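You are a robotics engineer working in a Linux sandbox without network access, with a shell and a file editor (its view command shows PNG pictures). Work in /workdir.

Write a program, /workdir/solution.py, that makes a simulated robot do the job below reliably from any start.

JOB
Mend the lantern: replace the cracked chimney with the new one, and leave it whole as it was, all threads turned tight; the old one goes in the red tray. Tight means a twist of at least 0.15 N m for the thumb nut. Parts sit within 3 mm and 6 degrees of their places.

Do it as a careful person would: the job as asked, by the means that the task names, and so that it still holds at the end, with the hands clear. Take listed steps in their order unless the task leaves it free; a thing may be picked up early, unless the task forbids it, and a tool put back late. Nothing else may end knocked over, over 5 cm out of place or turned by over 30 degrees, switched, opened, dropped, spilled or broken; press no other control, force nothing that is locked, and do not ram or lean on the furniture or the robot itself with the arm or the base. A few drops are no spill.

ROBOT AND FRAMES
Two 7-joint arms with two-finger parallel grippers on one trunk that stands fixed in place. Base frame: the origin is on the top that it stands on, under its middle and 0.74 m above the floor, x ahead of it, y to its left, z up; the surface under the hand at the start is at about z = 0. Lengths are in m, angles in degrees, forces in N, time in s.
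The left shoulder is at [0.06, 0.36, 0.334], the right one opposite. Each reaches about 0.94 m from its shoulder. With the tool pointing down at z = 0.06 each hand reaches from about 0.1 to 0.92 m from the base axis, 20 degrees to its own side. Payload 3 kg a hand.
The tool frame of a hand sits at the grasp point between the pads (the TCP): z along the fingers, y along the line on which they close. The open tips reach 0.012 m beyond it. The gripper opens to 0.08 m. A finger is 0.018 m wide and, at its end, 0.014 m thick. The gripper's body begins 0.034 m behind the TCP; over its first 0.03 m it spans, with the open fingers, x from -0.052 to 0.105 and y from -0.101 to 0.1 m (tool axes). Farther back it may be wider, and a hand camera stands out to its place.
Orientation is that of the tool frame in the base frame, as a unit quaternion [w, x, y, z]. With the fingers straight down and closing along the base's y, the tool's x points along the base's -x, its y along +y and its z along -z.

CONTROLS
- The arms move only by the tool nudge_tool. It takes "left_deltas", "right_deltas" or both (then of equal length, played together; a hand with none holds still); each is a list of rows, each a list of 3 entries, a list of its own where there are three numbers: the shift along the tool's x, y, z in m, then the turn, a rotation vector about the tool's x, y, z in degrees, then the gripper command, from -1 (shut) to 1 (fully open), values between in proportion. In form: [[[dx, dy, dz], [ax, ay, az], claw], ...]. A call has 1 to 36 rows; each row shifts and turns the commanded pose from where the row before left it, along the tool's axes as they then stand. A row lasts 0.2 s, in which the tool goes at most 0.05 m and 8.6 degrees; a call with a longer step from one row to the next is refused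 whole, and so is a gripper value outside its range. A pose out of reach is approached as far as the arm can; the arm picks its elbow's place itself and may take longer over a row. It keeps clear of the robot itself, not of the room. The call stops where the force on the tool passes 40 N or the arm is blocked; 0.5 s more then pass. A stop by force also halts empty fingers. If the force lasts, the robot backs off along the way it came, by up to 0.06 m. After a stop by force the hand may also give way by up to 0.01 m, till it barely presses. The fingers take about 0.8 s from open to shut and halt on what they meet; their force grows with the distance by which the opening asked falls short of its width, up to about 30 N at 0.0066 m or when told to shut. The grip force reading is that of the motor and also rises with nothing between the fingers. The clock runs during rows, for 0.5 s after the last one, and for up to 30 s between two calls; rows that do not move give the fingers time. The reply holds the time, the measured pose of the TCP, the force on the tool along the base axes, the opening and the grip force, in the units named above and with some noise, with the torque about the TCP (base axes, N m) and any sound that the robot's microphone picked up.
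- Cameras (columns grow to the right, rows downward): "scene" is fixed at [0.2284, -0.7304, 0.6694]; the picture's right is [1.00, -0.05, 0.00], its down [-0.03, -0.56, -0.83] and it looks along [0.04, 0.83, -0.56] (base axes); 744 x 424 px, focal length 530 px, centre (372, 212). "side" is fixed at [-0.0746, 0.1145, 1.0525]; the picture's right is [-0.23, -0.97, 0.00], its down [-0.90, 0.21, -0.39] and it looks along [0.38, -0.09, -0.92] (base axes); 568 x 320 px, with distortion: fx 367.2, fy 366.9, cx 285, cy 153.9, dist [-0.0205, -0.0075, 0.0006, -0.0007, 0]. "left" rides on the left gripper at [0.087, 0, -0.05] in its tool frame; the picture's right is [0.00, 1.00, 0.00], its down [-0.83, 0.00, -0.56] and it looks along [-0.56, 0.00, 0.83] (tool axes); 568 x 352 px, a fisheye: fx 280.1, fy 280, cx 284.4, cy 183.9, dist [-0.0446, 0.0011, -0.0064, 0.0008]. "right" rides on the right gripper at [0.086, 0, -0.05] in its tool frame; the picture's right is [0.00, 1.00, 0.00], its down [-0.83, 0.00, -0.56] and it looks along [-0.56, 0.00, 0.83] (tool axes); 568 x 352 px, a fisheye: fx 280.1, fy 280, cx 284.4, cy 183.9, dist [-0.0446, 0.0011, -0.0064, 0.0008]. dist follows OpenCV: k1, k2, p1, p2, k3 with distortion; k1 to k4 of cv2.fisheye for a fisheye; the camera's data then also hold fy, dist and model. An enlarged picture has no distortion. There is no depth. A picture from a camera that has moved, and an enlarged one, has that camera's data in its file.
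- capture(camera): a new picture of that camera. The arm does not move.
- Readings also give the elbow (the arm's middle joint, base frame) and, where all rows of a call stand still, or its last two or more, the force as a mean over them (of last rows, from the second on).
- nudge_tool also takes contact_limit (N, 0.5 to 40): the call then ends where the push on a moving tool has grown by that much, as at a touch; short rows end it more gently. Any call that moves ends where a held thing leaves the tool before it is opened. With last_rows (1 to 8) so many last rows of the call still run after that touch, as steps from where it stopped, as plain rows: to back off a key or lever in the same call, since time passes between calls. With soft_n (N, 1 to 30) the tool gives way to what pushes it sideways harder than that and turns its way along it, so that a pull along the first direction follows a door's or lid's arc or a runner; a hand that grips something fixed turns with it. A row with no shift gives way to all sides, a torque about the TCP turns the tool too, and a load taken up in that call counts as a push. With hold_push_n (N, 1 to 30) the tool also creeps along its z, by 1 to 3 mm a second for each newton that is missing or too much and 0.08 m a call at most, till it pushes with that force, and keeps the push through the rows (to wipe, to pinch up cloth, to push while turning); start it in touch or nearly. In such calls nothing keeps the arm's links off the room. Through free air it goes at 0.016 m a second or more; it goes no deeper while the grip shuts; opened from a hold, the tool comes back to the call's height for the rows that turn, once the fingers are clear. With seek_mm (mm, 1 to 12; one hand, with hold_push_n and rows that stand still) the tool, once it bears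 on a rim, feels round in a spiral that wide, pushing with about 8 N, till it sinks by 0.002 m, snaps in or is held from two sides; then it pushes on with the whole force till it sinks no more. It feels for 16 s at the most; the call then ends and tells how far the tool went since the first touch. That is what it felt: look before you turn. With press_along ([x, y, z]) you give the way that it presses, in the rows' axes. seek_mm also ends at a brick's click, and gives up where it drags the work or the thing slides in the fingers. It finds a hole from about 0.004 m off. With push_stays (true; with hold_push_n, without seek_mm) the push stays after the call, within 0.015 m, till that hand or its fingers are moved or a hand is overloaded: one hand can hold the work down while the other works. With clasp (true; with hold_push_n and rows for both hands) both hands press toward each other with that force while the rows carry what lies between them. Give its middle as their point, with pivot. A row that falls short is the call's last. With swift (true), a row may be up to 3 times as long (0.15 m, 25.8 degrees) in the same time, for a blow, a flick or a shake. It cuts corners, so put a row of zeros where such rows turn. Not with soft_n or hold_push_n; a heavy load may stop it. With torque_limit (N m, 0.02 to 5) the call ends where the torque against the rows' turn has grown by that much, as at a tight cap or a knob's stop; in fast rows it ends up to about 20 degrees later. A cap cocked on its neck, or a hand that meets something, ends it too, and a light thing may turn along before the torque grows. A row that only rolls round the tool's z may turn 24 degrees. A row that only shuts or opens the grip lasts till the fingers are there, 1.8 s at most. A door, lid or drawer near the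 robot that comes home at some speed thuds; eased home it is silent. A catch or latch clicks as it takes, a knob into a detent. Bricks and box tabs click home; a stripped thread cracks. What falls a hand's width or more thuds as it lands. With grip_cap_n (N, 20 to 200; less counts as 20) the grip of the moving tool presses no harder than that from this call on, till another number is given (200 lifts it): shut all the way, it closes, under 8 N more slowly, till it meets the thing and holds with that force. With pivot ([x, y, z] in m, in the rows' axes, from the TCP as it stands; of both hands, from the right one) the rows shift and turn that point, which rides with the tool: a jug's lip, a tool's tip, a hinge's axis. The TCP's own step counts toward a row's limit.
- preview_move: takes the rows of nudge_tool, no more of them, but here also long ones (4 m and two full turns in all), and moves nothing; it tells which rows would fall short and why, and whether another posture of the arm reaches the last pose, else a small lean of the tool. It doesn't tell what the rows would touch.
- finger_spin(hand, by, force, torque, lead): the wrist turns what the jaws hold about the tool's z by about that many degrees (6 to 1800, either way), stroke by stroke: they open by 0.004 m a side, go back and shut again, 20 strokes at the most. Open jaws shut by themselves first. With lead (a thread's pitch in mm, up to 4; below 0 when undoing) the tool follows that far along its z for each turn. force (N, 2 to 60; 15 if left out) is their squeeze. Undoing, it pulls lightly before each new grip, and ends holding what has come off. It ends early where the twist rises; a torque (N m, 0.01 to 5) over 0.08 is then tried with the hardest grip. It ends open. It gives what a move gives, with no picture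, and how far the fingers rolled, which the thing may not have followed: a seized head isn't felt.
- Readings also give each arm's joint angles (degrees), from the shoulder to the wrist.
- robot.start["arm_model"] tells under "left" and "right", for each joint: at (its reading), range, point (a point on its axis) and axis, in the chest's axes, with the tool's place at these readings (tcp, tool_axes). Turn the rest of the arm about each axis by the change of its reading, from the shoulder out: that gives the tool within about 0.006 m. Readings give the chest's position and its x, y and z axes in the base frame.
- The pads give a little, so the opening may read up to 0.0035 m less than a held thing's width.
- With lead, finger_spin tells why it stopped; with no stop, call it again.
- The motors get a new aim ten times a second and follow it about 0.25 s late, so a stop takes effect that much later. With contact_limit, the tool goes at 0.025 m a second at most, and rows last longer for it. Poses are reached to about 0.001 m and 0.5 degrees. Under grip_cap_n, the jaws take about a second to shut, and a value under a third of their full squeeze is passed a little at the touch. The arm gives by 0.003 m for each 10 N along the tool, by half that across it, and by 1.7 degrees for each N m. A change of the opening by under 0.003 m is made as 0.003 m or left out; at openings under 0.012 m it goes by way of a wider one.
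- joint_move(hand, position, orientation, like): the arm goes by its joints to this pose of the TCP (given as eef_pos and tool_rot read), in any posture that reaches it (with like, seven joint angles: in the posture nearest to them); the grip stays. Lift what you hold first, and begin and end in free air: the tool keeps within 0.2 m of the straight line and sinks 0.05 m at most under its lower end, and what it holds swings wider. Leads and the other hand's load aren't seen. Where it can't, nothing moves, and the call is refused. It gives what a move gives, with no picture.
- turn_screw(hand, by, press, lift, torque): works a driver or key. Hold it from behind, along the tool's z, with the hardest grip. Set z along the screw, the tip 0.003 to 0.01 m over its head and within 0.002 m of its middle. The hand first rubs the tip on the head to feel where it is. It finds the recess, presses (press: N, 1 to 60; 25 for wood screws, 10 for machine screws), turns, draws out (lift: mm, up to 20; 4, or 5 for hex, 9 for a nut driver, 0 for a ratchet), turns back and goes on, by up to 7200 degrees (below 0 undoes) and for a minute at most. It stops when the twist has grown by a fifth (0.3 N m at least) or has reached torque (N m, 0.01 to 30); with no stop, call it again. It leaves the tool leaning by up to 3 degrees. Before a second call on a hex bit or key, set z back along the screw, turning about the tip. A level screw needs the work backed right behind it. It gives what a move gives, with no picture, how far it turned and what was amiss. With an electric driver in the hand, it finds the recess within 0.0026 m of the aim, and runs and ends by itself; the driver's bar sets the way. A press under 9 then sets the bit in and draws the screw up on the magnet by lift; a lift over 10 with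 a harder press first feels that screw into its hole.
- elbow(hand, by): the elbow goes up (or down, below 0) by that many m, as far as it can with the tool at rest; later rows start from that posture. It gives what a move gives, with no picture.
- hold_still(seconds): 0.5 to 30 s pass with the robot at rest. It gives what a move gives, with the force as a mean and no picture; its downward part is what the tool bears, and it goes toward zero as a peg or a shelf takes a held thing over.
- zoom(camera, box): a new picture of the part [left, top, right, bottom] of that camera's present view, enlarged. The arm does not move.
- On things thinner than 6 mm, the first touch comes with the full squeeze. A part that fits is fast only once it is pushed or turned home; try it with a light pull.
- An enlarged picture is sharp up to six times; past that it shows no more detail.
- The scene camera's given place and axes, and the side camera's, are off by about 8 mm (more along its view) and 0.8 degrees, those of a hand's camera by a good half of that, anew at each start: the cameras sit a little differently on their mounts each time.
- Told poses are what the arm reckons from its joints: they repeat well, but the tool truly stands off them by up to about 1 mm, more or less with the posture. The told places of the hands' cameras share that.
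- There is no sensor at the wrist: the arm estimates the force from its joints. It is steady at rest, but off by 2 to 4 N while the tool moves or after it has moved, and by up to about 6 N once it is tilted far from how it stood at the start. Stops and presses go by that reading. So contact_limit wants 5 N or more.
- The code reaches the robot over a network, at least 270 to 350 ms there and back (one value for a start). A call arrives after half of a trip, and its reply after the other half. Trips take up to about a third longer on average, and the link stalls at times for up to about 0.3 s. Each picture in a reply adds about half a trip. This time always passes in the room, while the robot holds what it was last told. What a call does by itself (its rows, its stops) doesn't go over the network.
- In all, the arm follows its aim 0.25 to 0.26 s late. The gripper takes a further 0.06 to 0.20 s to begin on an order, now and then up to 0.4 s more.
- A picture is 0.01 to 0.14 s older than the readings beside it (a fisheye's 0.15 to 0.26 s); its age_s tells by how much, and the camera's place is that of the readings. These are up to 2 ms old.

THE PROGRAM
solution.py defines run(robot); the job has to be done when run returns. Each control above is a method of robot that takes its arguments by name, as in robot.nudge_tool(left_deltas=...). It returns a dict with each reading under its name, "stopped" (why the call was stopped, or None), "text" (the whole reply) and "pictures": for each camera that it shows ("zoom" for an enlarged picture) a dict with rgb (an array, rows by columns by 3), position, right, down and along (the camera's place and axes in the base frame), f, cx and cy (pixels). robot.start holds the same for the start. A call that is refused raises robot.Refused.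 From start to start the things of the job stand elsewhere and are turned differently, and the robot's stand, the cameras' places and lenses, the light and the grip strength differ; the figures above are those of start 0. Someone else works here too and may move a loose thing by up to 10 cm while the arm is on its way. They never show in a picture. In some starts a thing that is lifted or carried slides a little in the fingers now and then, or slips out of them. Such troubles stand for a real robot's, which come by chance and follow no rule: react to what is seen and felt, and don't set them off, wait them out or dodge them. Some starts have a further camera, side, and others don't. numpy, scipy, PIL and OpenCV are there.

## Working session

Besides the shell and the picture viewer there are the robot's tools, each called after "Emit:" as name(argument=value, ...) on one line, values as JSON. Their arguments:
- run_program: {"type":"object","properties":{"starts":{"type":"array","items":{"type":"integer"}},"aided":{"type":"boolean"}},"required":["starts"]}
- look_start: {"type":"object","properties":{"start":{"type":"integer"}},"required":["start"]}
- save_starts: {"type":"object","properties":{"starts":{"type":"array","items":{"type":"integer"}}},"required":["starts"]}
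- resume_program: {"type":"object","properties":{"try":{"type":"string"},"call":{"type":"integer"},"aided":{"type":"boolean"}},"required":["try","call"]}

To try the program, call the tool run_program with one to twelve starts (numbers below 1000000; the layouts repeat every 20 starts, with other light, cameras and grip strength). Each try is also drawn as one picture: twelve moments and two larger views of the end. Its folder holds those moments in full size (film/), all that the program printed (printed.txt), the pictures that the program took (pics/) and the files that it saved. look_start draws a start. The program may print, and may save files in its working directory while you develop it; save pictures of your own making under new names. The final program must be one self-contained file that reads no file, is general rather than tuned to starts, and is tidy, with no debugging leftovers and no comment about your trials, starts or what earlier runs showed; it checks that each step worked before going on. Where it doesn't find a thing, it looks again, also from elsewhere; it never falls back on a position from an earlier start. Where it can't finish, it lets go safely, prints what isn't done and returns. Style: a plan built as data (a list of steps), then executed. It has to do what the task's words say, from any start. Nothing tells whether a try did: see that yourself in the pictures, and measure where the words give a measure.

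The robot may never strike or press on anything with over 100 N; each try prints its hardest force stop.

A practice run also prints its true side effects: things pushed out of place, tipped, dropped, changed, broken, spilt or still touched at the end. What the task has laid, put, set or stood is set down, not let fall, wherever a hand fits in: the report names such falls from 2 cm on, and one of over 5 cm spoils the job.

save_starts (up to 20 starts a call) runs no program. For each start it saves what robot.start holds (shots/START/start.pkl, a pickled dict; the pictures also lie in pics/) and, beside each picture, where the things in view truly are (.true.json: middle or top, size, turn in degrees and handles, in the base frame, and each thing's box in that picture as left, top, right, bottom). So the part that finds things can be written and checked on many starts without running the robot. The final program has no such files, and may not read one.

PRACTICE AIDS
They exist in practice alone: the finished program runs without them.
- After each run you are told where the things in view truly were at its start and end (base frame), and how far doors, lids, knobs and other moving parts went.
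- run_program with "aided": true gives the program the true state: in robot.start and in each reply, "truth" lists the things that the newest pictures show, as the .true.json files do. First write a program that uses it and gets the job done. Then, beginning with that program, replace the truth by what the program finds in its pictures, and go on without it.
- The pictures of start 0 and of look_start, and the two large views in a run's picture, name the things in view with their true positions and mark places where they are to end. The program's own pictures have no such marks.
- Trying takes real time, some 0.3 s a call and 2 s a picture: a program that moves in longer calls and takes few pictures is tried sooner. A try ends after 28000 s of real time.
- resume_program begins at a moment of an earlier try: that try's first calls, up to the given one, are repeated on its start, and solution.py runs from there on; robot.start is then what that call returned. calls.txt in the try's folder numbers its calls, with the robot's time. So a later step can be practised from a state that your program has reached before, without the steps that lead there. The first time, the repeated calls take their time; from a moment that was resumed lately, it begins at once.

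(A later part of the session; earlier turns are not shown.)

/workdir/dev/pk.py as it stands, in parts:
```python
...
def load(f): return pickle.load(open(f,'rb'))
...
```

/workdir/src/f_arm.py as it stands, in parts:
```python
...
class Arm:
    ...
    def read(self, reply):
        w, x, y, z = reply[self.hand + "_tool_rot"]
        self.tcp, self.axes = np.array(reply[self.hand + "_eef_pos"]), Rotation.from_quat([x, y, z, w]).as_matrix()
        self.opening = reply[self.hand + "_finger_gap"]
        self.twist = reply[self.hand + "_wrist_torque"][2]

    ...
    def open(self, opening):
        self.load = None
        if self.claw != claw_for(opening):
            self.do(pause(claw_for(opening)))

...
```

```bash
cd /workdir && cat dev/harness.py dev/lib.py dev/show.py lg.sh dev/qs.py dev/t11.py dev/t12.py; ls runs | tail -30; nproc
```

```text
# ================================================================ dev harness (not in the final file)
import pickle as _pk, time as _time, traceback as _tb, sys as _sys
np.set_printoptions(precision=2, suppress=True, linewidth=220)
_S = dict(t=0.0, call=0, pic=0, truth={}, fits=[], job=None, step='', events=[], seen={})
_LOG = []
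def _mm(p): return np.r_[np.array(p[:3]) * 1000, p[3:]].round(1).tolist()
def _log(*a):
    with open('log.txt', 'a') as f: f.write(f"{_S['call']:4d} {_S['t']:6.1f} " + ' '.join(str(x) for x in a) + '\n')
class _Robot:
    def __init__(s, r): s._r = r; s.start = r.start; s.Refused = r.Refused
    def __getattr__(s, name):
        fn = getattr(s._r, name)
        def call(**k):
            r = fn(**k); _S['call'] += 1; _S['t'] = r.get('t', _S['t'])
            for p in (r.get('pictures') or {}).values(): _S['pic'] += 1; p['idx'] = _S['pic']; p['call'] = _S['call']
            if 'truth' in r: _S['truth'] = r.pop('truth') or []
            h = k.get('hand') or ('left' if 'left_deltas' in k else 'right' if 'right_deltas' in k else None)
            if h:
                a = _S['job'].arms[h]; w, x, y, z = r[h + '_tool_rot']; R = Rotation.from_quat([x, y, z, w]).as_matrix()
                extra = {q: v for q, v in r.items() if not q.startswith(('left_', 'right_', 'chest', 'pict', 'text', 'stopped', 'arm_m')) and q != 't'}
                _log(name[:5], h[0], len(k.get(h + '_deltas', [])), ('d' + str(_mm(a.aim_axes @ k[h + '_deltas'][0][0]))) if len(k.get(h + '_deltas', [])) == 1 else '', {q: v for q, v in k.items() if 'deltas' not in q and q != 'hand'} or '', _mm(r[h + '_eef_pos']), f"y{bearing(-R[:, 0]):.1f} j7={r[h + '_joint angles'][6]}",
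                     'F', r[h + '_ft_force'], 'Tz', r[h + '_wrist_torque'][2], 'gap', r[h + '_finger_gap'], r[h + '_finger_force'], r['stopped'] or '', extra or '', r['text'][:260].replace('\n', ' ') if name != 'nudge_tool' else '')
            return r
        return call
def _true_near(pose, shape):
    names = {'nut_shape': ['thumb nut'], 'hood_shape': ['lantern hood'], 'foot_shape': ['lantern foot'], 'foot_end_shape': ['lantern foot'], 'stud_shape': ['lantern foot']}.get(shape, ['new chimney', 'cracked chimney'])
    c = []
    for t in _S['truth']:
        if t['name'] in names and 'centre' in t:
            p = np.r_[t['centre'][:2], t['foot_top_z'][0], t['yaw'], t['tilt'], 0]
            c += [np.r_[p[:2] + s * STUD_X * heading(p[3])[:2], NUT_Z, p[3:]] for s in (1, -1)] if shape == 'stud_shape' else [p]
    return min(c, key=lambda p: np.linalg.norm(p[:3] - pose[:3])) if c else None
_measure = measure
def measure(views, shape, guess, *a):
    f = _measure(views, shape, guess, *a); t = _true_near(f.pose, shape.__name__)
    mounts = [_S['job'].arms[h].mount.copy() for h in SIDES]
    hand = min(SIDES, key=lambda h: np.linalg.norm(_S['job'].arms[h].tcp - views[-1].eye))
    _S['fits'].append(dict(calls=[v.picture['call'] for v in views], pics=[v.picture['idx'] for v in views], shape=shape.__name__, guess=guess.copy(), args=a, pose=f.pose.copy(), q=f.quality, truth=t, step=_S['step'], mount=_S['job'].arms[hand].mount.copy(), hand=hand, by=_sys._getframe(2).f_code.co_name))
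    _log('   FIT', shape.__name__[:-6], 'pics', [v.picture['idx'] for v in views], f'q={f.quality:.2f}', _mm(f.pose), 'moved', _mm(f.pose - guess)[:4], '' if t is None else f"err {_mm(f.pose - t)[:3]} {wrapped(f.pose[3] - t[3], 180):.0f} tilt {t[4]}")
    return f
_scan = scan
def scan(views, kind, z, middle, reach):
    out = _scan(views, kind, z, middle, reach); name = [n for n in ('LANTERN', 'FOOT', 'HOOD', 'CHIMNEY', 'NUT', 'TRAY') if globals()[n] is kind][0]
    _S['fits'].append(dict(pics=[v.picture.get('idx') for v in views], shape='scan ' + name, out=[(p.copy(), s) for p, s in out], z=z, middle=np.array(middle), step=_S['step']))
    _log('   SCAN', name, [v.picture.get('idx') for v in views], ' '.join(f'{_mm(p[:4])}:{s:.2f}' for p, s in out)); return out
_init = Trouble.__init__
def _trouble(s, *a): _init(s, *a); _log('TROUBLE', *a)
Trouble.__init__ = _trouble
_Job = Job
def Job(robot):
    _S['job'] = _Job(robot); return _S['job']
_attempt = attempt
def attempt(job, step):
    _S['step'] = step.words; _log('=====', step.words)
    robot, job.robot = job.robot, None
    for a in job.arms.values(): a.robot = None
    try: _pk.dump(dict(arms={h: {k: v for k, v in vars(a).items() if k not in ('load',)} for h, a in job.arms.items()}), open('arms.pkl', 'wb'))
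    finally:
        job.robot = robot
        for a in job.arms.values(): a.robot = robot
    ok = _attempt(job, step)
    _pk.dump(_S['fits'], open('fits.pkl', 'wb'))
    return ok
_run = run
def run(robot):
    try: _run(_Robot(robot))
    except Exception: _log(_tb.format_exc()); print(_tb.format_exc()[-700:])
    _pk.dump(_S['fits'], open('fits.pkl', 'wb'))
import sys; sys.path.insert(0,'/workdir/dev')
from pk import *
import os,time
for _f in sorted(glob.glob('/workdir/src/[a-e]_*.py')): exec(open(_f).read())
np.set_printoptions(precision=3,suppress=True,linewidth=200)
def draw(view,shape=None,pose=None,matches=(),up=1):
    im=cv2.resize(bgr(view.picture),None,fx=up,fy=up,interpolation=cv2.INTER_CUBIC)
    q=lambda u:tuple(int(v) for v in np.round(((np.clip(u,-5000,5000)+0.5)*up-0.5)*16))
    if shape:
        for u in outline_in(view,shape,pose)[1]: cv2.circle(im,q(u),12,(255,0,255),-1,cv2.LINE_AA,4)
    for m in matches:
        if m.view is view:
            for u,w in zip(m.pixels,m.weights):
                if w>0.2: cv2.circle(im,q(u),8,(255,255,0),-1,cv2.LINE_AA,4)
    return im
def mm(p): return np.r_[np.array(p[:3])*1000,p[3:]].round(2)
from scipy.optimize import least_squares as _ls
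def fit_dims(groups,make,dims,spread,reaches,rounds=3):
    """groups: (views,pose); make(dims)->shape. Poses are held to their priors by spread."""
    dims=np.array(dims,float); spread=np.array(spread,float); free=np.flatnonzero(spread); poses=[g[1].copy() for g in groups]
    for _ in range(rounds):
        fits=[fit(g[0],make(dims),p,spread,reaches,g[1]) for g,p in zip(groups,poses)]; poses=[f.pose for f in fits]
        H=np.zeros((len(dims),)*2); b=np.zeros(len(dims))
        for f,g in zip(fits,groups):
            def res(dm,p):
                out=[]
                for m in f.matches:
                    pts=make(dm)((m.view.eye-f.pose[:3])@axes_of(f.pose))[0]
                    if len(pts)!=len(m.points): pts=m.points
                    else:
                        base=make(dims)((m.view.eye-f.pose[:3])@axes_of(f.pose))[0]; pts=m.points+(pts-base) if len(base)==len(pts) else m.points
                    out.append(m._replace(points=pts))
                return misfits(out,p)
            r=res(dims,f.pose); w=np.concatenate([m.weights for m in f.matches])/(1+(r/(0.5*reaches[-1]))**2)**2/(0.4e-3)**2
            A=np.column_stack([(res(dims+1e-6*np.eye(len(dims))[i],f.pose)-r)/1e-6 for i in range(len(dims))])
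            B=np.column_stack([(res(dims,f.pose+1e-3*spread*np.eye(6)[i])-r)/1e-3 for i in free])
            BB=B.T@(B*w[:,None])+np.eye(len(free)); AB=A.T@(B*w[:,None]); gb=B.T@(w*r)+(f.pose-g[1])[free]/spread[free]
            H+=A.T@(A*w[:,None])-AB@np.linalg.solve(BB,AB.T); b+=A.T@(w*r)-AB@np.linalg.solve(BB,gb)
        dims-=np.linalg.solve(H+np.eye(len(dims))/0.002**2,b); print('dims',(dims*1000).round(2),'q',np.mean([f.quality for f in fits]).round(2),'dz',np.mean([f.pose[2]-g[1][2] for f,g in zip(fits,groups)])*1000)
    return dims,fits
def picture(run,idx):
    fs=[f for f in sorted(glob.glob(f'/workdir/runs/{run}/pics/*.png'),key=lambda f:int(os.path.basename(f).split('_')[0])) if '/000_' not in f]
    f=fs[idx-1]; j=json.load(open(f[:-4]+'.json'))
    p={k:(np.array(v) if isinstance(v,list) else v) for k,v in j.items()}; p['rgb']=cv2.imread(f)[...,::-1].copy(); return p
def fits_of(run): return load(f'/workdir/runs/{run}/fits.pkl')
def views_of(run,f): return [View(picture(run,i),f['mount']) for i in f['pics']]
# show.py cols scale run idx... [run idx...]   (idx 'e' = last film frame, 'r' suffix = raw)
from lib import *
if os.path.exists('/workdir/v/a.png'): os.remove('/workdir/v/a.png')
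ims=[];labs=[]
for a in sys.argv[3:]:
    if 'start' in a: run=a; F=fits_of(run); continue
    if a[0]=='f': ims.append(cv2.resize(cv2.imread(sorted(glob.glob(f'/workdir/runs/{run}/film/*'))[int(a[1:])]),(568,324))); labs.append(a); continue
    i=int(a.rstrip('r')); f=[f for f in F if i in f['pics'] and 'pose' in f]
    if f and a[-1]!='r':
        f=f[-1]; ims.append(draw(View(picture(run,i),f['mount']),globals()[f['shape']],f['pose'])); labs.append(f"{run[9:]} {i} {f['shape']} {f['q']:.2f}")
    else: ims.append(bgr(picture(run,i))); labs.append(f'{run[9:]} {i}')
sheet(ims,'/workdir/v/a.png',int(sys.argv[1]),float(sys.argv[2]),labs)
#!/bin/bash
# lg.sh run from to  (call numbers)
awk -v a=$2 -v b=$3 '$1>=a && $1<=b' runs/$1/log.txt | sed -E 's/\{"(left|right) joints allow[^}]*\}//; s/; the commanded pose is now the measured one//; s/stopped in row/STOP/; s/the force on the tool changed by as much as was asked/touch/; s/\{.contact_limit.: ([0-9]+)\}/cl\1/; s/\{.grip_cap_n.: ([0-9]+)\}/cap\1/; s/, /,/g; s/ +/ /g; s/,0\.0,0\.0\]/]/g; s/nudge //' | cut -c1-${4:-170}
from lib import *
from collections import defaultdict
G=defaultdict(list)
for d in sorted(glob.glob('/workdir/runs/'+sys.argv[1]+'*')):
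    for f in fits_of(os.path.basename(d)):
        if 'pose' in f: G[f['shape'][:-6],f['by'],len(f['pics'])].append(np.r_[f['q'],(f['pose'][:3]-f['truth'][:3])*1000 if f['truth'] is not None else [np.nan]*3])
for k,v in sorted(G.items()):
    v=np.array(v); e=np.hypot(v[:,1],v[:,2]); ok=~np.isnan(e)
    print(f'{str(k):42s} n={len(v):3d} q',np.percentile(v[:,0],[0,5,50]).round(2),*(('exy',np.percentile(e[ok],[50,95,100]).round(1),'ez',np.percentile(v[ok,3],[0,5,50,95,100]).round(1)) if ok.any() else ()))
from lib import *
for s in(23,25,26,21,24):
  run=f'020_start{s}'
  for h in('left','right'):
    out=[]
    for f in [f for f in fits_of(run) if f['shape']=='nut_shape' and len(f['pics'])==2 and f['hand']==h][:40:3]:
        vs=views_of(run,f); ps=[]
        for v in vs:
            g=measure([v],nut_shape,f['pose'],.7*MM,2.8*MM,0); ps.append(g.pose[:3]); 
        y=np.mean([bearing(v.axes[:,2]) for v in vs]) if abs(bearing(vs[0].axes[:,2])-bearing(vs[1].axes[:,2]))<180 else np.mean([bearing(v.axes[:,2])%360 for v in vs])
        sg=np.sign(wrapped(bearing(vs[1].axes[:,2])-bearing(vs[0].axes[:,2])))
        d=(ps[1]-ps[0])*1000*sg; out.append(f"{'+' if sg>0 else '-'}({d@heading(y):.1f},{d@heading(y+90):.1f})")
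    print(s,h[0],' '.join(out))
import re,glob,numpy as np
R=[]
for f in glob.glob('/workdir/runs/020_*/log.txt'):
    last={}; 
    for l in open(f):
        m=re.match(r'\s*\d+\s+[\d.]+ nudge (\w) (\d+) (d\[[^\]]*\])?\s*(\{[^}]*\})? ?\[([^\]]*)\]',l)
        if not m: continue
        h=m[1]; p=np.array(eval(m[5])); d=np.array(eval(m[3][1:])) if m[3] else None
        if h in last and d is not None and 0<np.linalg.norm(d)<3 and 'stopped' not in l:
            sh=np.array([60,360 if h=='l' else -360]); r=p[:2]-sh; reach=np.linalg.norm(r); r/=reach; B=np.array([[r[0],r[1],0],[-r[1],r[0],0],[0,0,1]])
            R.append(np.r_[B@d,B@(p-last[h][0]),B@last[h][1],reach,last[h][2]])
        last[h]=(p,p-last[h][0] if h in last else np.zeros(3),d is not None and np.linalg.norm(d)<3)
R=np.array(R); print(len(R))
for i,n in enumerate('rad tan z'.split()):
    d,a,pv=R[:,i],R[:,3+i],R[:,6+i]
    for name,sel in(('same',(d*pv>0)&(abs(pv)>.4)&(R[:,10]>0)),('rev',(d*pv<0)&(abs(pv)>.4)&(R[:,10]>0)),('first',R[:,10]==0)):
        o=[]
        for lo,hi in((0,.12),(.12,.25),(.25,.45),(.45,.7),(.7,3)):
            k=sel&(abs(d)>=lo)&(abs(d)<hi); e=((a-d)*np.where(d<0,-1,1))[k]
            o.append(f'{k.sum():3d}:{e.mean():5.2f}±{e.std():.2f}' if k.sum()>2 else ' '*14)
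        print(f'{n:3s} {name:5s}',' | '.join(o))
011_start4
012_start1
013_start1
014_start1
015_start1
016_start1
017_start1
018_start0
018_start10
018_start12
018_start13
018_start15
018_start16
018_start18
018_start2
018_start5
018_start6
018_start7
018_start8
019_start20
019_start21
019_start25
020_start20
020_start21
020_start22
020_start23
020_start24
020_start25
020_start26
020_start27
2
```

```bash
cd /workdir && grep -n "finger_spin" runs/020_start21/log.txt | cut -c1-420 | head -30; grep -n "finger_spin" runs/020_start26/log.txt | cut -c1-420 | head -30
```

```text
(no output)
```

```bash
cd /workdir && grep -n "=====" runs/020_start21/log.txt; awk '/===== turn the first/{p=1} /===== start the second/{p=0} p' runs/020_start21/log.txt | cut -c1-330
```

```text
1:   0    0.0 ===== find the lantern, the new chimney and the red tray
7:   6    6.4 ===== calibrate the left hand's camera
24:  22   38.0 ===== unscrew the first thumb nut and lay it aside
120: 131  248.5 ===== calibrate the right hand's camera
139: 149  281.6 ===== unscrew the second thumb nut and lay it aside
237: 261  498.8 ===== take off the hood and lay it aside
282: 304  576.4 ===== stand the cracked chimney in the red tray
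317: 338  641.6 ===== seat the new chimney in the lantern
356: 376  709.1 ===== put the hood back on
404: 425  790.5 ===== start the first thumb nut on its stud
440: 462  857.6 ===== screw the first thumb nut down
488: 519  974.6 ===== turn the first thumb nut tight
527: 562 1064.0 ===== start the second thumb nut on its stud
593: 627 1189.3 ===== screw the second thumb nut down
652: 696 1323.4 ===== turn the second thumb nut tight
669: 714 1364.0 ===== take the hands clear
 519  974.6 ===== turn the first thumb nut tight
 520  982.4 finge l 0  {'by': 70, 'torque': 0.2, 'lead': 1} [385.6, -40.5, 161.5] y-130.5 j7=-73.5 F [-2.9, -1.5, 0.7] Tz 0.07 gap 0.0358 0.0  {'fingers rolled': 70.0, 'strokes': 2} t: 982.4 left_eef_pos: [0.3856, -0.0405, 0.1615] left_tool_rot: [-0.001, 0.908, 0.419, -0.002] left_ft_force: [-2.9, -1.5, 0.7] left_mean force: [-2
 521  983.9 nudge l 1 d[0.0, 0.0, 0.0]  [385.6, -40.5, 161.5] y-130.5 j7=-73.5 F [-3.1, -1.7, 0.8] Tz 0.07 gap 0.0319 0.1  {"left joints allow a turn about the tool's z of": [170.0, -200.0]} 
 522  985.4 nudge l 3   [385.8, -40.5, 161.5] y-150.6 j7=-92.4 F [-1.9, -0.2, 0.9] Tz 0.02 gap 0.0319 0.0  {"left joints allow a turn about the tool's z of": [150.0, -220.0]} 
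 524  987.6 nudge l 4   [386.0, -40.3, 161.6] y-60.3 j7=-4.6 F [0.2, -2.3, 0.7] Tz -0.08 gap 0.0319 0.1  {"left joints allow a turn about the tool's z of": [240.0, -130.0]} 
 525  987.6    FIT nut pics [160, 161] q=0.91 [385.9, -40.5, 147.0, 0.0, 0.0, 0.0] moved [0.1, -0.0, -0.1, 0.0] err [0.9, -0.5, -0.0] 28 tilt 0.0
 526  995.7 finge l 0  {'by': 70, 'torque': 0.2, 'lead': 1} [385.0, -40.2, 160.9] y-130.5 j7=-72.7 F [-0.4, -2.1, 1.1] Tz -0.06 gap 0.0375 0.1  {'fingers rolled': 70.0, 'strokes': 2} t: 995.7 left_eef_pos: [0.385, -0.0402, 0.1609] left_tool_rot: [0.0, 0.908, 0.419, 0.001] left_ft_force: [-0.4, -2.1, 1.1] left_mean force: [-0.35,
 527  996.9 nudge l 1 d[0.0, 0.0, 0.0]  [385.0, -40.2, 160.9] y-130.5 j7=-72.7 F [-0.4, -2.1, 1.2] Tz -0.06 gap 0.0325 0.1  {"left joints allow a turn about the tool's z of": [170.0, -200.0]} 
 528  998.6 nudge l 3   [385.3, -40.1, 161.0] y-150.5 j7=-92.1 F [-1.2, -0.8, -0.1] Tz -0.03 gap 0.0325 0.1  {"left joints allow a turn about the tool's z of": [150.0, -220.0]} 
 530 1000.8 nudge l 4   [384.9, -40.3, 161.4] y-60.5 j7=-4.8 F [-0.1, -1.8, -0.1] Tz 0.04 gap 0.0325 0.1  {"left joints allow a turn about the tool's z of": [240.0, -130.0]} 
 531 1000.8    FIT nut pics [162, 163] q=0.90 [385.7, -40.7, 146.6, 0.0, 0.0, 0.0] moved [-0.1, -0.2, -0.4, 0.0] err [0.7, -0.7, 0.6] -82 tilt 0.0
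 532 1002.5 nudge l 1 d[0.6, -0.2, 0.1]  [386.2, -40.3, 161.3] y-60.5 j7=-4.9 F [-0.2, -1.5, 0.1] Tz 0.05 gap 0.0325 0.0  {"left joints allow a turn about the tool's z of": [240.0, -130.0]} 
 533 1003.5 nudge l 1 d[-0.3, -0.3, 0.2]  [386.1, -40.3, 161.3] y-60.5 j7=-4.9 F [-0.4, -1.6, 0.0] Tz 0.06 gap 0.0325 0.1  {"left joints allow a turn about the tool's z of": [240.0, -130.0]} 
 534 1004.6 nudge l 1 d[-0.3, -0.3, 0.2]  [385.1, -40.6, 161.3] y-60.5 j7=-4.8 F [-0.3, -1.2, -0.5] Tz 0.1 gap 0.0325 0.0  {"left joints allow a turn about the tool's z of": [240.0, -130.0]} 
 535 1005.7 nudge l 1 d[0.5, -0.1, 0.2]  [386.3, -40.2, 162.7] y-60.5 j7=-4.9 F [-0.2, -0.9, -0.5] Tz -0.05 gap 0.0325 0.0  {"left joints allow a turn about the tool's z of": [240.0, -130.0]} 
 536 1006.8 nudge l 1 d[-0.4, -0.3, -0.8]  [385.3, -41.6, 161.1] y-60.5 j7=-4.6 F [-0.2, -1.1, -0.4] Tz -0.03 gap 0.0325 0.0  {"left joints allow a turn about the tool's z of": [240.0, -130.0]} 
 537 1007.8 nudge l 1 d[0.3, 0.6, 0.4]  [386.1, -40.4, 161.1] y-60.5 j7=-4.8 F [-0.7, -1.3, -1.0] Tz 0.0 gap 0.0325 0.2  {"left joints allow a turn about the tool's z of": [240.0, -130.0]} 
 538 1015.6 finge l 0  {'by': 70, 'torque': 0.2, 'lead': 1} [385.1, -40.4, 161.0] y-130.7 j7=-73.3 F [-0.4, -1.3, 1.5] Tz 0.04 gap 0.0364 0.0  {'fingers rolled': 70.0, 'strokes': 2} t: 1015.6 left_eef_pos: [0.3851, -0.0404, 0.161] left_tool_rot: [0.002, 0.909, 0.417, -0.001] left_ft_force: [-0.4, -1.3, 1.5] left_mean force: [-0.
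 539 1016.9 nudge l 1 d[0.0, 0.0, 0.0]  [385.1, -40.4, 161.0] y-130.7 j7=-73.3 F [-0.2, -1.3, 1.4] Tz 0.05 gap 0.0322 0.0  {"left joints allow a turn about the tool's z of": [170.0, -200.0]} 
 540 1018.5 nudge l 3   [385.8, -41.0, 161.9] y-150.6 j7=-91.8 F [-0.9, -1.1, 0.1] Tz 0.01 gap 0.0322 0.0  {"left joints allow a turn about the tool's z of": [150.0, -220.0]} 
 542 1020.8 nudge l 4   [385.7, -40.3, 161.2] y-60.0 j7=-4.4 F [-1.4, -1.2, 0.9] Tz -0.03 gap 0.0322 0.0  {"left joints allow a turn about the tool's z of": [240.0, -130.0]} 
 543 1020.8    FIT nut pics [164, 165] q=0.88 [386.0, -40.4, 146.6, 0.0, 0.0, 0.0] moved [0.3, 0.3, 0.0, 0.0] err [1.0, -0.4, 0.6] -12 tilt 0.0
 544 1029.1 finge l 0  {'by': 70, 'torque': 0.2, 'lead': 1} [385.3, -40.0, 160.9] y-130.5 j7=-72.6 F [0.1, -1.5, -0.4] Tz -0.03 gap 0.0358 0.1  {'fingers rolled': 70.0, 'strokes': 2} t: 1029.1 left_eef_pos: [0.3853, -0.04, 0.1609] left_tool_rot: [0.002, 0.908, 0.419, 0.001] left_ft_force: [0.1, -1.5, -0.4] left_mean force: [0.0,
 545 1030.7 nudge l 1 d[0.0, 0.0, 0.0]  [385.3, -40.0, 160.9] y-130.5 j7=-72.6 F [-0.1, -1.6, -0.5] Tz -0.04 gap 0.0319 0.1  {"left joints allow a turn about the tool's z of": [170.0, -200.0]} 
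 546 1032.1 nudge l 3   [385.4, -40.1, 161.5] y-150.6 j7=-91.6 F [-0.6, -0.1, -1.2] Tz -0.16 gap 0.0319 0.1  {"left joints allow a turn about the tool's z of": [150.0, -220.0]} 
 548 1034.3 nudge l 4   [385.6, -39.9, 161.1] y-60.3 j7=-4.1 F [-1.2, -1.6, 1.5] Tz 0.14 gap 0.0319 0.1  {"left joints allow a turn about the tool's z of": [240.0, -130.0]} 
 549 1034.3    FIT nut pics [166, 167] q=0.89 [385.9, -40.7, 146.4, 0.0, 0.0, 0.0] moved [-0.1, -0.3, -0.2, 0.0] err [0.9, -0.7, 0.4] 57 tilt 0.0
 550 1036.1 nudge l 1 d[0.2, -0.6, 0.2]  [385.8, -40.4, 161.6] y-60.7 j7=-4.5 F [-1.3, -1.3, 1.0] Tz 0.1 gap 0.0319 0.0  {"left joints allow a turn about the tool's z of": [240.0, -130.0]} 
 551 1051.5 finge l 0  {'by': 70, 'torque': 0.2, 'lead': 1} [385.4, -40.2, 161.4] y-112.7 j7=-55.1 F [-1.2, -1.9, 0.8] Tz 0.08 gap 0.037 0.0 the twist at the wrist rose to the torque asked for {'fingers rolled': 46.0, 'strokes': 2} t: 1051.5 left_eef_pos: [0.3854, -0.0402, 0.1614] left_tool_rot: [-0.001, 0.832, 0.554, 0.001] lef
 552 1052.7 nudge l 1 d[0.0, 0.0, 0.0]  [385.4, -40.2, 161.4] y-112.7 j7=-55.1 F [-1.1, -1.9, 0.9] Tz 0.07 gap 0.0322 0.1  {"left joints allow a turn about the tool's z of": [190.0, -180.0]} 
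 553 1054.7 nudge l 5   [385.5, -39.8, 161.4] y-150.7 j7=-91.7 F [-0.7, -1.4, 0.9] Tz -0.03 gap 0.0322 0.0  {"left joints allow a turn about the tool's z of": [150.0, -220.0]} 
 555 1056.9 nudge l 4   [385.7, -40.0, 160.9] y-60.4 j7=-4.6 F [-0.1, -0.8, 0.3] Tz -0.02 gap 0.0322 0.0  {"left joints allow a turn about the tool's z of": [240.0, -130.0]} 
 556 1056.9    FIT nut pics [168, 169] q=0.90 [385.6, -40.5, 146.1, 0.0, 0.0, 0.0] moved [-0.3, 0.2, -0.3, 0.0] err [0.6, -0.5, 0.1] 64 tilt 0.0
 557 1058.5 nudge l 1 d[-0.0, -0.4, 0.2]  [385.6, -39.8, 161.9] y-60.7 j7=-4.9 F [0.2, -0.7, 0.1] Tz -0.03 gap 0.0322 0.0  {"left joints allow a turn about the tool's z of": [240.0, -130.0]} 
 558 1059.6 nudge l 1 d[0.0, -0.4, -0.5]  [386.1, -41.1, 160.8] y-60.7 j7=-4.7 F [0.1, 0.2, -0.1] Tz -0.01 gap 0.0322 0.1  {"left joints allow a turn about the tool's z of": [240.0, -130.0]} 
 559 1060.7 nudge l 1 d[-0.3, 0.4, 0.2]  [386.1, -41.1, 160.9] y-60.7 j7=-4.7 F [0.2, -0.2, 0.0] Tz 0.0 gap 0.0322 0.1  {"left joints allow a turn about the tool's z of": [240.0, -130.0]} 
 560 1061.8 nudge l 1 d[-0.3, 0.4, 0.2]  [384.4, -40.0, 162.1] y-60.7 j7=-4.8 F [0.1, 0.4, 0.2] Tz -0.05 gap 0.0322 0.2  {"left joints allow a turn about the tool's z of": [240.0, -130.0]} 
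 561 1063.0 nudge l 1 d[0.9, -0.3, -0.7]  [385.5, -40.0, 160.7] y-60.7 j7=-4.8 F [-0.3, 0.0, 0.6] Tz 0.01 gap 0.0322 0.2  {"left joints allow a turn about the tool's z of": [240.0, -130.0]} 
 562 1064.0 nudge l 1 d[0.1, -0.4, 0.3]  [385.9, -41.1, 160.7] y-60.7 j7=-4.7 F [-0.6, -0.2, 0.4] Tz 0.03 gap 0.0322 0.1  {"left joints allow a turn about the tool's z of": [240.0, -130.0]} 
```

```bash
cd /workdir && ls runs/020_start21; cat runs/020_start21/printed.txt; tail -5 runs/020_start21/calls.txt | cut -c1-300; grep " finge " runs/020_start26/log.txt | cut -c1-400
```

```text
arms.pkl
calls.txt
film
film.png
fits.pkl
log.txt
pics
printed.txt
solution.py
take off the hood and lay it aside: the right arm was stopped: stopped in row 5 (right hand): the held thing left the tool; the commanded pose is now the measured one
start the second thumb nut on its stud: the stud is not seen where it should be
The lantern is mended.
712 1361.9 s nudge_tool
713 1363.0 s nudge_tool
714 1364.0 s nudge_tool
715 1365.8 s nudge_tool
716 1369.4 s nudge_tool
 542  978.4 finge l 0  {'by': 70, 'torque': 0.2, 'lead': 1} [547.3, 92.8, 161.7] y-40.1 j7=-5.2 F [-0.9, -3.6, -1.4] Tz -0.07 gap 0.036 0.0  {'fingers rolled': 70.0, 'strokes': 2} t: 978.4 left_eef_pos: [0.5473, 0.0928, 0.1617] left_tool_rot: [-0.002, 0.343, 0.939, 0.0] left_ft_force: [-0.9, -3.6, -1.4] left_mean force: [-1.13, -3.21, -0.97] left_wrist_torque: [0.48, -0.2, -0.07] left_finger_gap: 
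 554  998.0 finge l 0  {'by': 70, 'torque': 0.2, 'lead': 1} [547.1, 93.4, 162.1] y-40.1 j7=-5.2 F [-0.4, -2.3, -0.2] Tz -0.03 gap 0.0374 0.1  {'fingers rolled': 70.0, 'strokes': 2} t: 998.0 left_eef_pos: [0.5471, 0.0934, 0.1621] left_tool_rot: [0.002, 0.343, 0.939, 0.001] left_ft_force: [-0.4, -2.3, -0.2] left_mean force: [-0.41, -2.16, -0.23] left_wrist_torque: [0.18, -0.22, -0.03] left_finger_ga
 565 1016.2 finge l 0  {'by': 70, 'torque': 0.2, 'lead': 1} [547.2, 93.2, 161.2] y-40.1 j7=-5.4 F [-1.5, -1.6, 1.0] Tz -0.02 gap 0.0364 0.1  {'fingers rolled': 70.0, 'strokes': 2} t: 1016.2 left_eef_pos: [0.5472, 0.0932, 0.1612] left_tool_rot: [-0.001, 0.343, 0.939, 0.001] left_ft_force: [-1.5, -1.6, 1.0] left_mean force: [-1.39, -1.55, 1.02] left_wrist_torque: [0.22, -0.13, -0.02] left_finger_gap
 574 1032.2 finge l 0  {'by': 70, 'torque': 0.2, 'lead': 1} [546.9, 93.5, 162.2] y-40.2 j7=-6.4 F [-1.9, -1.8, 0.5] Tz -0.02 gap 0.036 0.1  {'fingers rolled': 70.0, 'strokes': 2} t: 1032.2 left_eef_pos: [0.5469, 0.0935, 0.1622] left_tool_rot: [0.001, 0.344, 0.939, -0.002] left_ft_force: [-1.9, -1.8, 0.5] left_mean force: [-1.84, -1.85, 0.08] left_wrist_torque: [0.29, -0.19, -0.02] left_finger_gap:
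 581 1046.7 finge l 0  {'by': 70, 'torque': 0.2, 'lead': 1} [546.9, 93.2, 160.9] y-40.0 j7=-6.0 F [-0.7, -2.4, 0.9] Tz 0.07 gap 0.0374 0.2  {'fingers rolled': 70.0, 'strokes': 2} t: 1046.7 left_eef_pos: [0.5469, 0.0932, 0.1609] left_tool_rot: [0.001, 0.342, 0.94, 0.0] left_ft_force: [-0.7, -2.4, 0.9] left_mean force: [-0.72, -2.11, 0.72] left_wrist_torque: [0.2, -0.12, 0.07] left_finger_gap: 0.037
 588 1069.1 finge l 0  {'by': 70, 'torque': 0.2, 'lead': 1} [546.9, 93.1, 160.5] y-17.8 j7=15.0 F [-2.4, -2.5, 0.1] Tz 0.0 gap 0.0364 0.0  {'fingers rolled': 70.0, 'strokes': 2} t: 1069.1 left_eef_pos: [0.5469, 0.0931, 0.1605] left_tool_rot: [-0.002, 0.155, 0.988, 0.0] left_ft_force: [-2.4, -2.5, 0.1] left_mean force: [-2.35, -2.47, 0.14] left_wrist_torque: [0.26, -0.32, 0.0] left_finger_gap: 0.03
 594 1097.6 finge l 0  {'by': 70, 'torque': 0.2, 'lead': 1} [547.5, 92.9, 160.7] y-40.0 j7=-6.3 F [-0.2, -3.7, -0.4] Tz -0.03 gap 0.0367 0.0 the twist at the wrist rose to the torque asked for {'fingers rolled': 58.0, 'strokes': 4} t: 1097.6 left_eef_pos: [0.5475, 0.0929, 0.1607] left_tool_rot: [0.0, 0.342, 0.94, 0.0] left_ft_force: [-0.2, -3.7, -0.4] left_mean force: [-0.22, -3.67, -0.42] left_wr
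 715 1320.6 finge r 0  {'by': 70, 'torque': 0.2, 'lead': 1} [436.8, 124.2, 162.3] y139.1 j7=-81.7 F [1.8, -0.7, 0.2] Tz 0.08 gap 0.036 0.0  {'fingers rolled': 70.0, 'strokes': 2} t: 1320.6 left_eef_pos: [0.4012, 0.4005, 0.4498] left_tool_rot: [-0.001, 0.708, 0.707, 0.0] left_ft_force: [-1.9, -1.3, 1.7] left_mean force: [-1.86, -1.38, 1.4] left_wrist_torque: [0.19, -0.23, 0.0] left_finger_gap: 0.03
 722 1342.0 finge r 0  {'by': 70, 'torque': 0.2, 'lead': 1} [437.4, 123.8, 161.2] y-160.7 j7=-136.6 F [1.2, -0.4, -1.4] Tz 0.1 gap 0.0367 0.0 the twist at the wrist rose to the torque asked for {'fingers rolled': 44.0, 'strokes': 2} t: 1342.0 left_eef_pos: [0.4011, 0.4006, 0.4498] left_tool_rot: [-0.001, 0.708, 0.707, 0.0] left_ft_force: [-1.8, -1.3, 1.8] left_mean force: [-1.9, -1.4, 1.71] left_w
```

```bash
cd /workdir && awk '/===== seat the new/{p=1} p' runs/020_start20/log.txt | head -24 | sed -E 's/\{"(left|right) joints allow[^}]*\}//' | cut -c1-230; python3 dev/show.py 2 1 020_start20 f-1 f-2 f-3 f-4
```

```text
 305  595.9 ===== seat the new chimney in the lantern
 306  598.0 nudge l 3   [362.4, 279.1, 302.0] y-59.9 j7=-51.1 F [0.6, -2.0, -2.3] Tz 0.17 gap 0.08 0.2   
 307  599.9 nudge l 5   [401.9, 400.9, 450.2] y-90.2 j7=-91.4 F [-0.2, -1.8, -1.9] Tz 0.18 gap 0.08 0.0   
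 308  601.9 nudge r 6   [346.8, -261.8, 301.1] y63.5 j7=-40.9 F [0.6, -1.0, 1.1] Tz 0.02 gap 0.0317 0.1   
 309  601.9    SCAN CHIMNEY [102] [342.5, -265.0, 5.0, 0.0]:0.65 [355.0, -215.0, 5.0, 0.0]:0.15 [410.0, -160.0, 5.0, 0.0]:0.11
 310  603.6 nudge r 1 d[-5.0, -2.5, 0.0]  [342.7, -263.8, 300.6] y63.3 j7=-40.9 F [0.0, -0.1, 0.4] Tz 0.13 gap 0.0317 0.1   
 311  608.9 nudge r 11  {'contact_limit': 9} [343.0, -264.1, 193.6] y63.2 j7=-40.7 F [-0.7, 0.5, 1.5] Tz 0.1 gap 0.0317 0.1   
 312  608.9    FIT top_rim pics [103] q=0.78 [341.2, -266.7, 6.6, 0.0, 0.0, 0.0] moved [-1.3, -1.7, 1.6, 0.0] err [0.2, 0.3, 1.6] -78 tilt 0.0
 313  610.8 nudge r 1 d[0.0, 0.0, 0.0]  [342.9, -264.1, 193.7] y63.2 j7=-40.7 F [-0.7, 0.5, 1.5] Tz 0.1 gap 0.0797 0.3   
 314  611.9 nudge r 1 d[-1.2, -1.7, -0.0]  [342.5, -266.5, 193.6] y63.2 j7=-40.9 F [-0.9, 0.4, 0.6] Tz 0.05 gap 0.0797 0.2   
 315  616.0 nudge r 8  {'contact_limit': 9} [342.7, -267.5, 114.6] y63.2 j7=-28.5 F [-0.1, 0.0, 1.4] Tz 0.15 gap 0.0797 0.1   
 316  616.0    FIT top_rim pics [104] q=0.47 [342.2, -266.5, 5.6, 0.0, 0.0, 0.0] moved [1.0, 0.2, -1.0, 0.0] err [1.2, 0.5, 0.6] -78 tilt 0.0
 317  617.6 nudge r 1 d[-0.3, 0.7, 0.0]  [342.0, -266.0, 114.5] y63.2 j7=-28.2 F [-0.4, -0.5, 1.1] Tz 0.24 gap 0.0797 0.0   
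 318  618.7 nudge r 1 d[0.1, -0.4, -0.0]  [342.0, -266.0, 114.5] y63.2 j7=-28.2 F [-0.4, -0.5, 1.1] Tz 0.22 gap 0.0797 0.0   
 319  619.8 nudge r 1 d[0.1, -0.4, -0.0]  [342.6, -266.9, 114.6] y63.2 j7=-28.4 F [-0.1, 0.3, 0.7] Tz 0.19 gap 0.0797 0.0   
 320  620.9 nudge r 1 d[-0.3, 0.3, 0.0]  [342.6, -266.9, 114.5] y63.2 j7=-28.4 F [0.0, 0.3, 0.7] Tz 0.19 gap 0.0797 0.1   
 321  621.9 nudge r 1 d[-0.3, 0.3, 0.0]  [342.0, -266.1, 114.5] y63.2 j7=-28.3 F [0.9, 0.2, 1.0] Tz 0.23 gap 0.0797 0.0   
 322  623.9 nudge r 1 d[0.0, 0.0, 0.0] {'grip_cap_n': 23} [341.9, -266.1, 114.4] y63.2 j7=-28.2 F [0.7, 0.4, 1.0] Tz 0.23 gap 0.0579 20.9   
 323  625.8 nudge r 5   [341.2, -266.1, 139.4] y63.2 j7=-26.3 F [-0.4, 0.9, -2.5] Tz -0.04 gap 0.0579 20.3   
 324  627.6 nudge r 7   [340.3, -265.5, 319.7] y63.2 j7=-27.2 F [0.2, 0.2, -0.9] Tz -0.02 gap 0.0403 0.0 stopped in row 5 (right hand): the held thing left the tool; the commanded pose is now the measured one  
 324  627.6 TROUBLE the right arm was stopped: stopped in row 5 (right hand): the held thing left the tool; the commanded pose is now the measured one
 325  629.1 nudge r 1 d[0.0, 0.0, 0.0]  [340.3, -265.4, 319.6] y63.2 j7=-27.2 F [0.2, 0.3, -0.3] Tz 0.06 gap 0.0522 0.1   
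 326  630.2 nudge r 1 d[1.9, -1.0, -17.7]  [341.8, -266.8, 301.4] y63.2 j7=-27.7 F [0.1, 0.7, 1.4] Tz 0.07 gap 0.0522 0.1   
 327  630.2    SCAN CHIMNEY [105] [429.7, -319.0, 5.6, 0.0]:0.11 [457.2, -171.5, 5.6, 0.0]:0.11 [407.2, -164.0, 5.6, 0.0]:0.11
```

```bash
cd /workdir && python3 - <<'E'
import pickle,glob
f=sorted(glob.glob('shots/*/start.pkl'))[0]
s=pickle.load(open(f,'rb'))
m=s['arm_model']['left']
for k,v in m.items(): print(k,v)
print(open(sorted(glob.glob('shots/0/pics/*scene.true.json'))[0]).read()[:2500])
E
```

```text
at [6.21, -13.25, 6.76, 128.43, 1.66, 64.63, 12.04]
range [[-164.0, 164.0], [-99.0, 99.0], [-164.0, 164.0], [6.0, 174.0], [-164.0, 164.0], [-33.0, 179.0], [-209.0, 119.0]]
point [[0.06, 0.36, 0.0], [0.06, 0.36, 0.0], [-0.012, 0.3678, 0.3076], [0.0662, 0.3496, 0.3264], [0.4397, 0.2673, 0.2371], [0.4397, 0.2673, 0.2371], [0.526, 0.2489, 0.1303]]
axis [[0.0, 0.0, -1.0], [0.1082, 0.9941, 0.0], [0.2279, -0.0248, -0.9734], [0.2213, 0.9748, 0.027], [-0.8844, 0.1889, 0.4267], [0.2092, 0.9779, 0.0007], [-0.0019, -0.0003, 1.0]]
slides [False, False, False, False, False, False, False]
tcp [0.5262, 0.2489, 0.0303]
tool_axes [[-1.0, 0.0006, -0.0019], [0.0006, 1.0, 0.0003], [0.0019, 0.0003, -1.0]]
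{"time_s": 0.0, "things": [{"name": "lantern foot", "centre": [0.21, 0.037, 0.077], "size": [0.15, 0.1, 0.153], "yaw": -95.0, "tilt": 0, "foot_top_z": [0.0, 0.153], "box": [306, 231, 363, 292]}, {"name": "new chimney", "centre": [0.341, -0.267, 0.067], "size": [0.058, 0.057, 0.123], "yaw": -102.0, "tilt": 0, "foot_top_z": [0.005, 0.128], "box": [406, 322, 452, 412]}, {"name": "lantern hood", "centre": [0.21, 0.037, 0.179], "size": [0.144, 0.07, 0.074], "yaw": -95.0, "tilt": 0, "foot_top_z": [0.142, 0.216], "box": [309, 171, 355, 231]}, {"name": "thumb nut", "centre": [0.214, 0.092, 0.153], "size": [0.024, 0.024, 0.014], "yaw": -95.0, "tilt": 0, "foot_top_z": [0.146, 0.16], "box": [329, 179, 342, 187]}, {"name": "thumb nut", "centre": [0.205, -0.019, 0.153], "size": [0.024, 0.024, 0.014], "yaw": -95.0, "tilt": 0, "foot_top_z": [0.146, 0.16], "box": [323, 213, 337, 227]}, {"name": "cracked chimney", "centre": [0.21, 0.037, 0.08], "size": [0.058, 0.057, 0.123], "yaw": -95.0, "tilt": 0, "foot_top_z": [0.018, 0.141], "box": [319, 231, 351, 267]}, {"name": "red tray", "top": [0.363, 0.279, 0.005], "size": [0.156, 0.156], "yaw": -105.0}, {"name": "lantern leaflet", "centre": [0.595, -0.075, 0.133], "size": [0.42, 0.193, 0.265], "yaw": -93.0, "tilt": 0, "foot_top_z": [0.0, 0.265], "box": [478, 134, 687, 399]}, {"name": "red tray", "centre": [0.363, 0.279, 0.015], "size": [0.17, 0.17, 0.03], "yaw": -105.0, "tilt": 0, "foot_top_z": [0.0, 0.03], "box": [359, 165, 442, 220]}, {"name": "spares tray", "centre": [0.318, -0.231, 0.006], "size": [0.2, 0.2, 0.011], "yaw": -102.0, "tilt": 0, "foot_top_z": [0.0, 0.011], "box": [331, 320, 474, 424]}]}
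```

View /workdir/v/a.png

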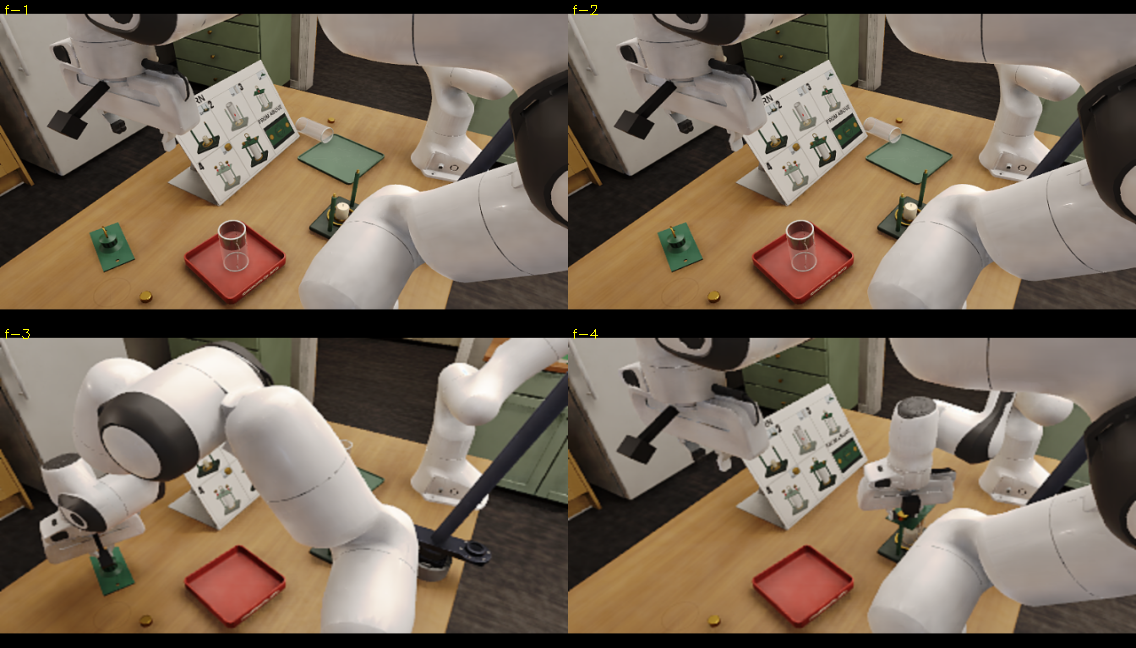

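```bash
cd /workdir && python3 dev/show.py 2 1 020_start20 103r 105r 106r 107r && cp v/a.png v/b.png; python3 dev/show.py 2 1 020_start20 f-1 f-2 f-3 f-4
```

```text
(no output)
```

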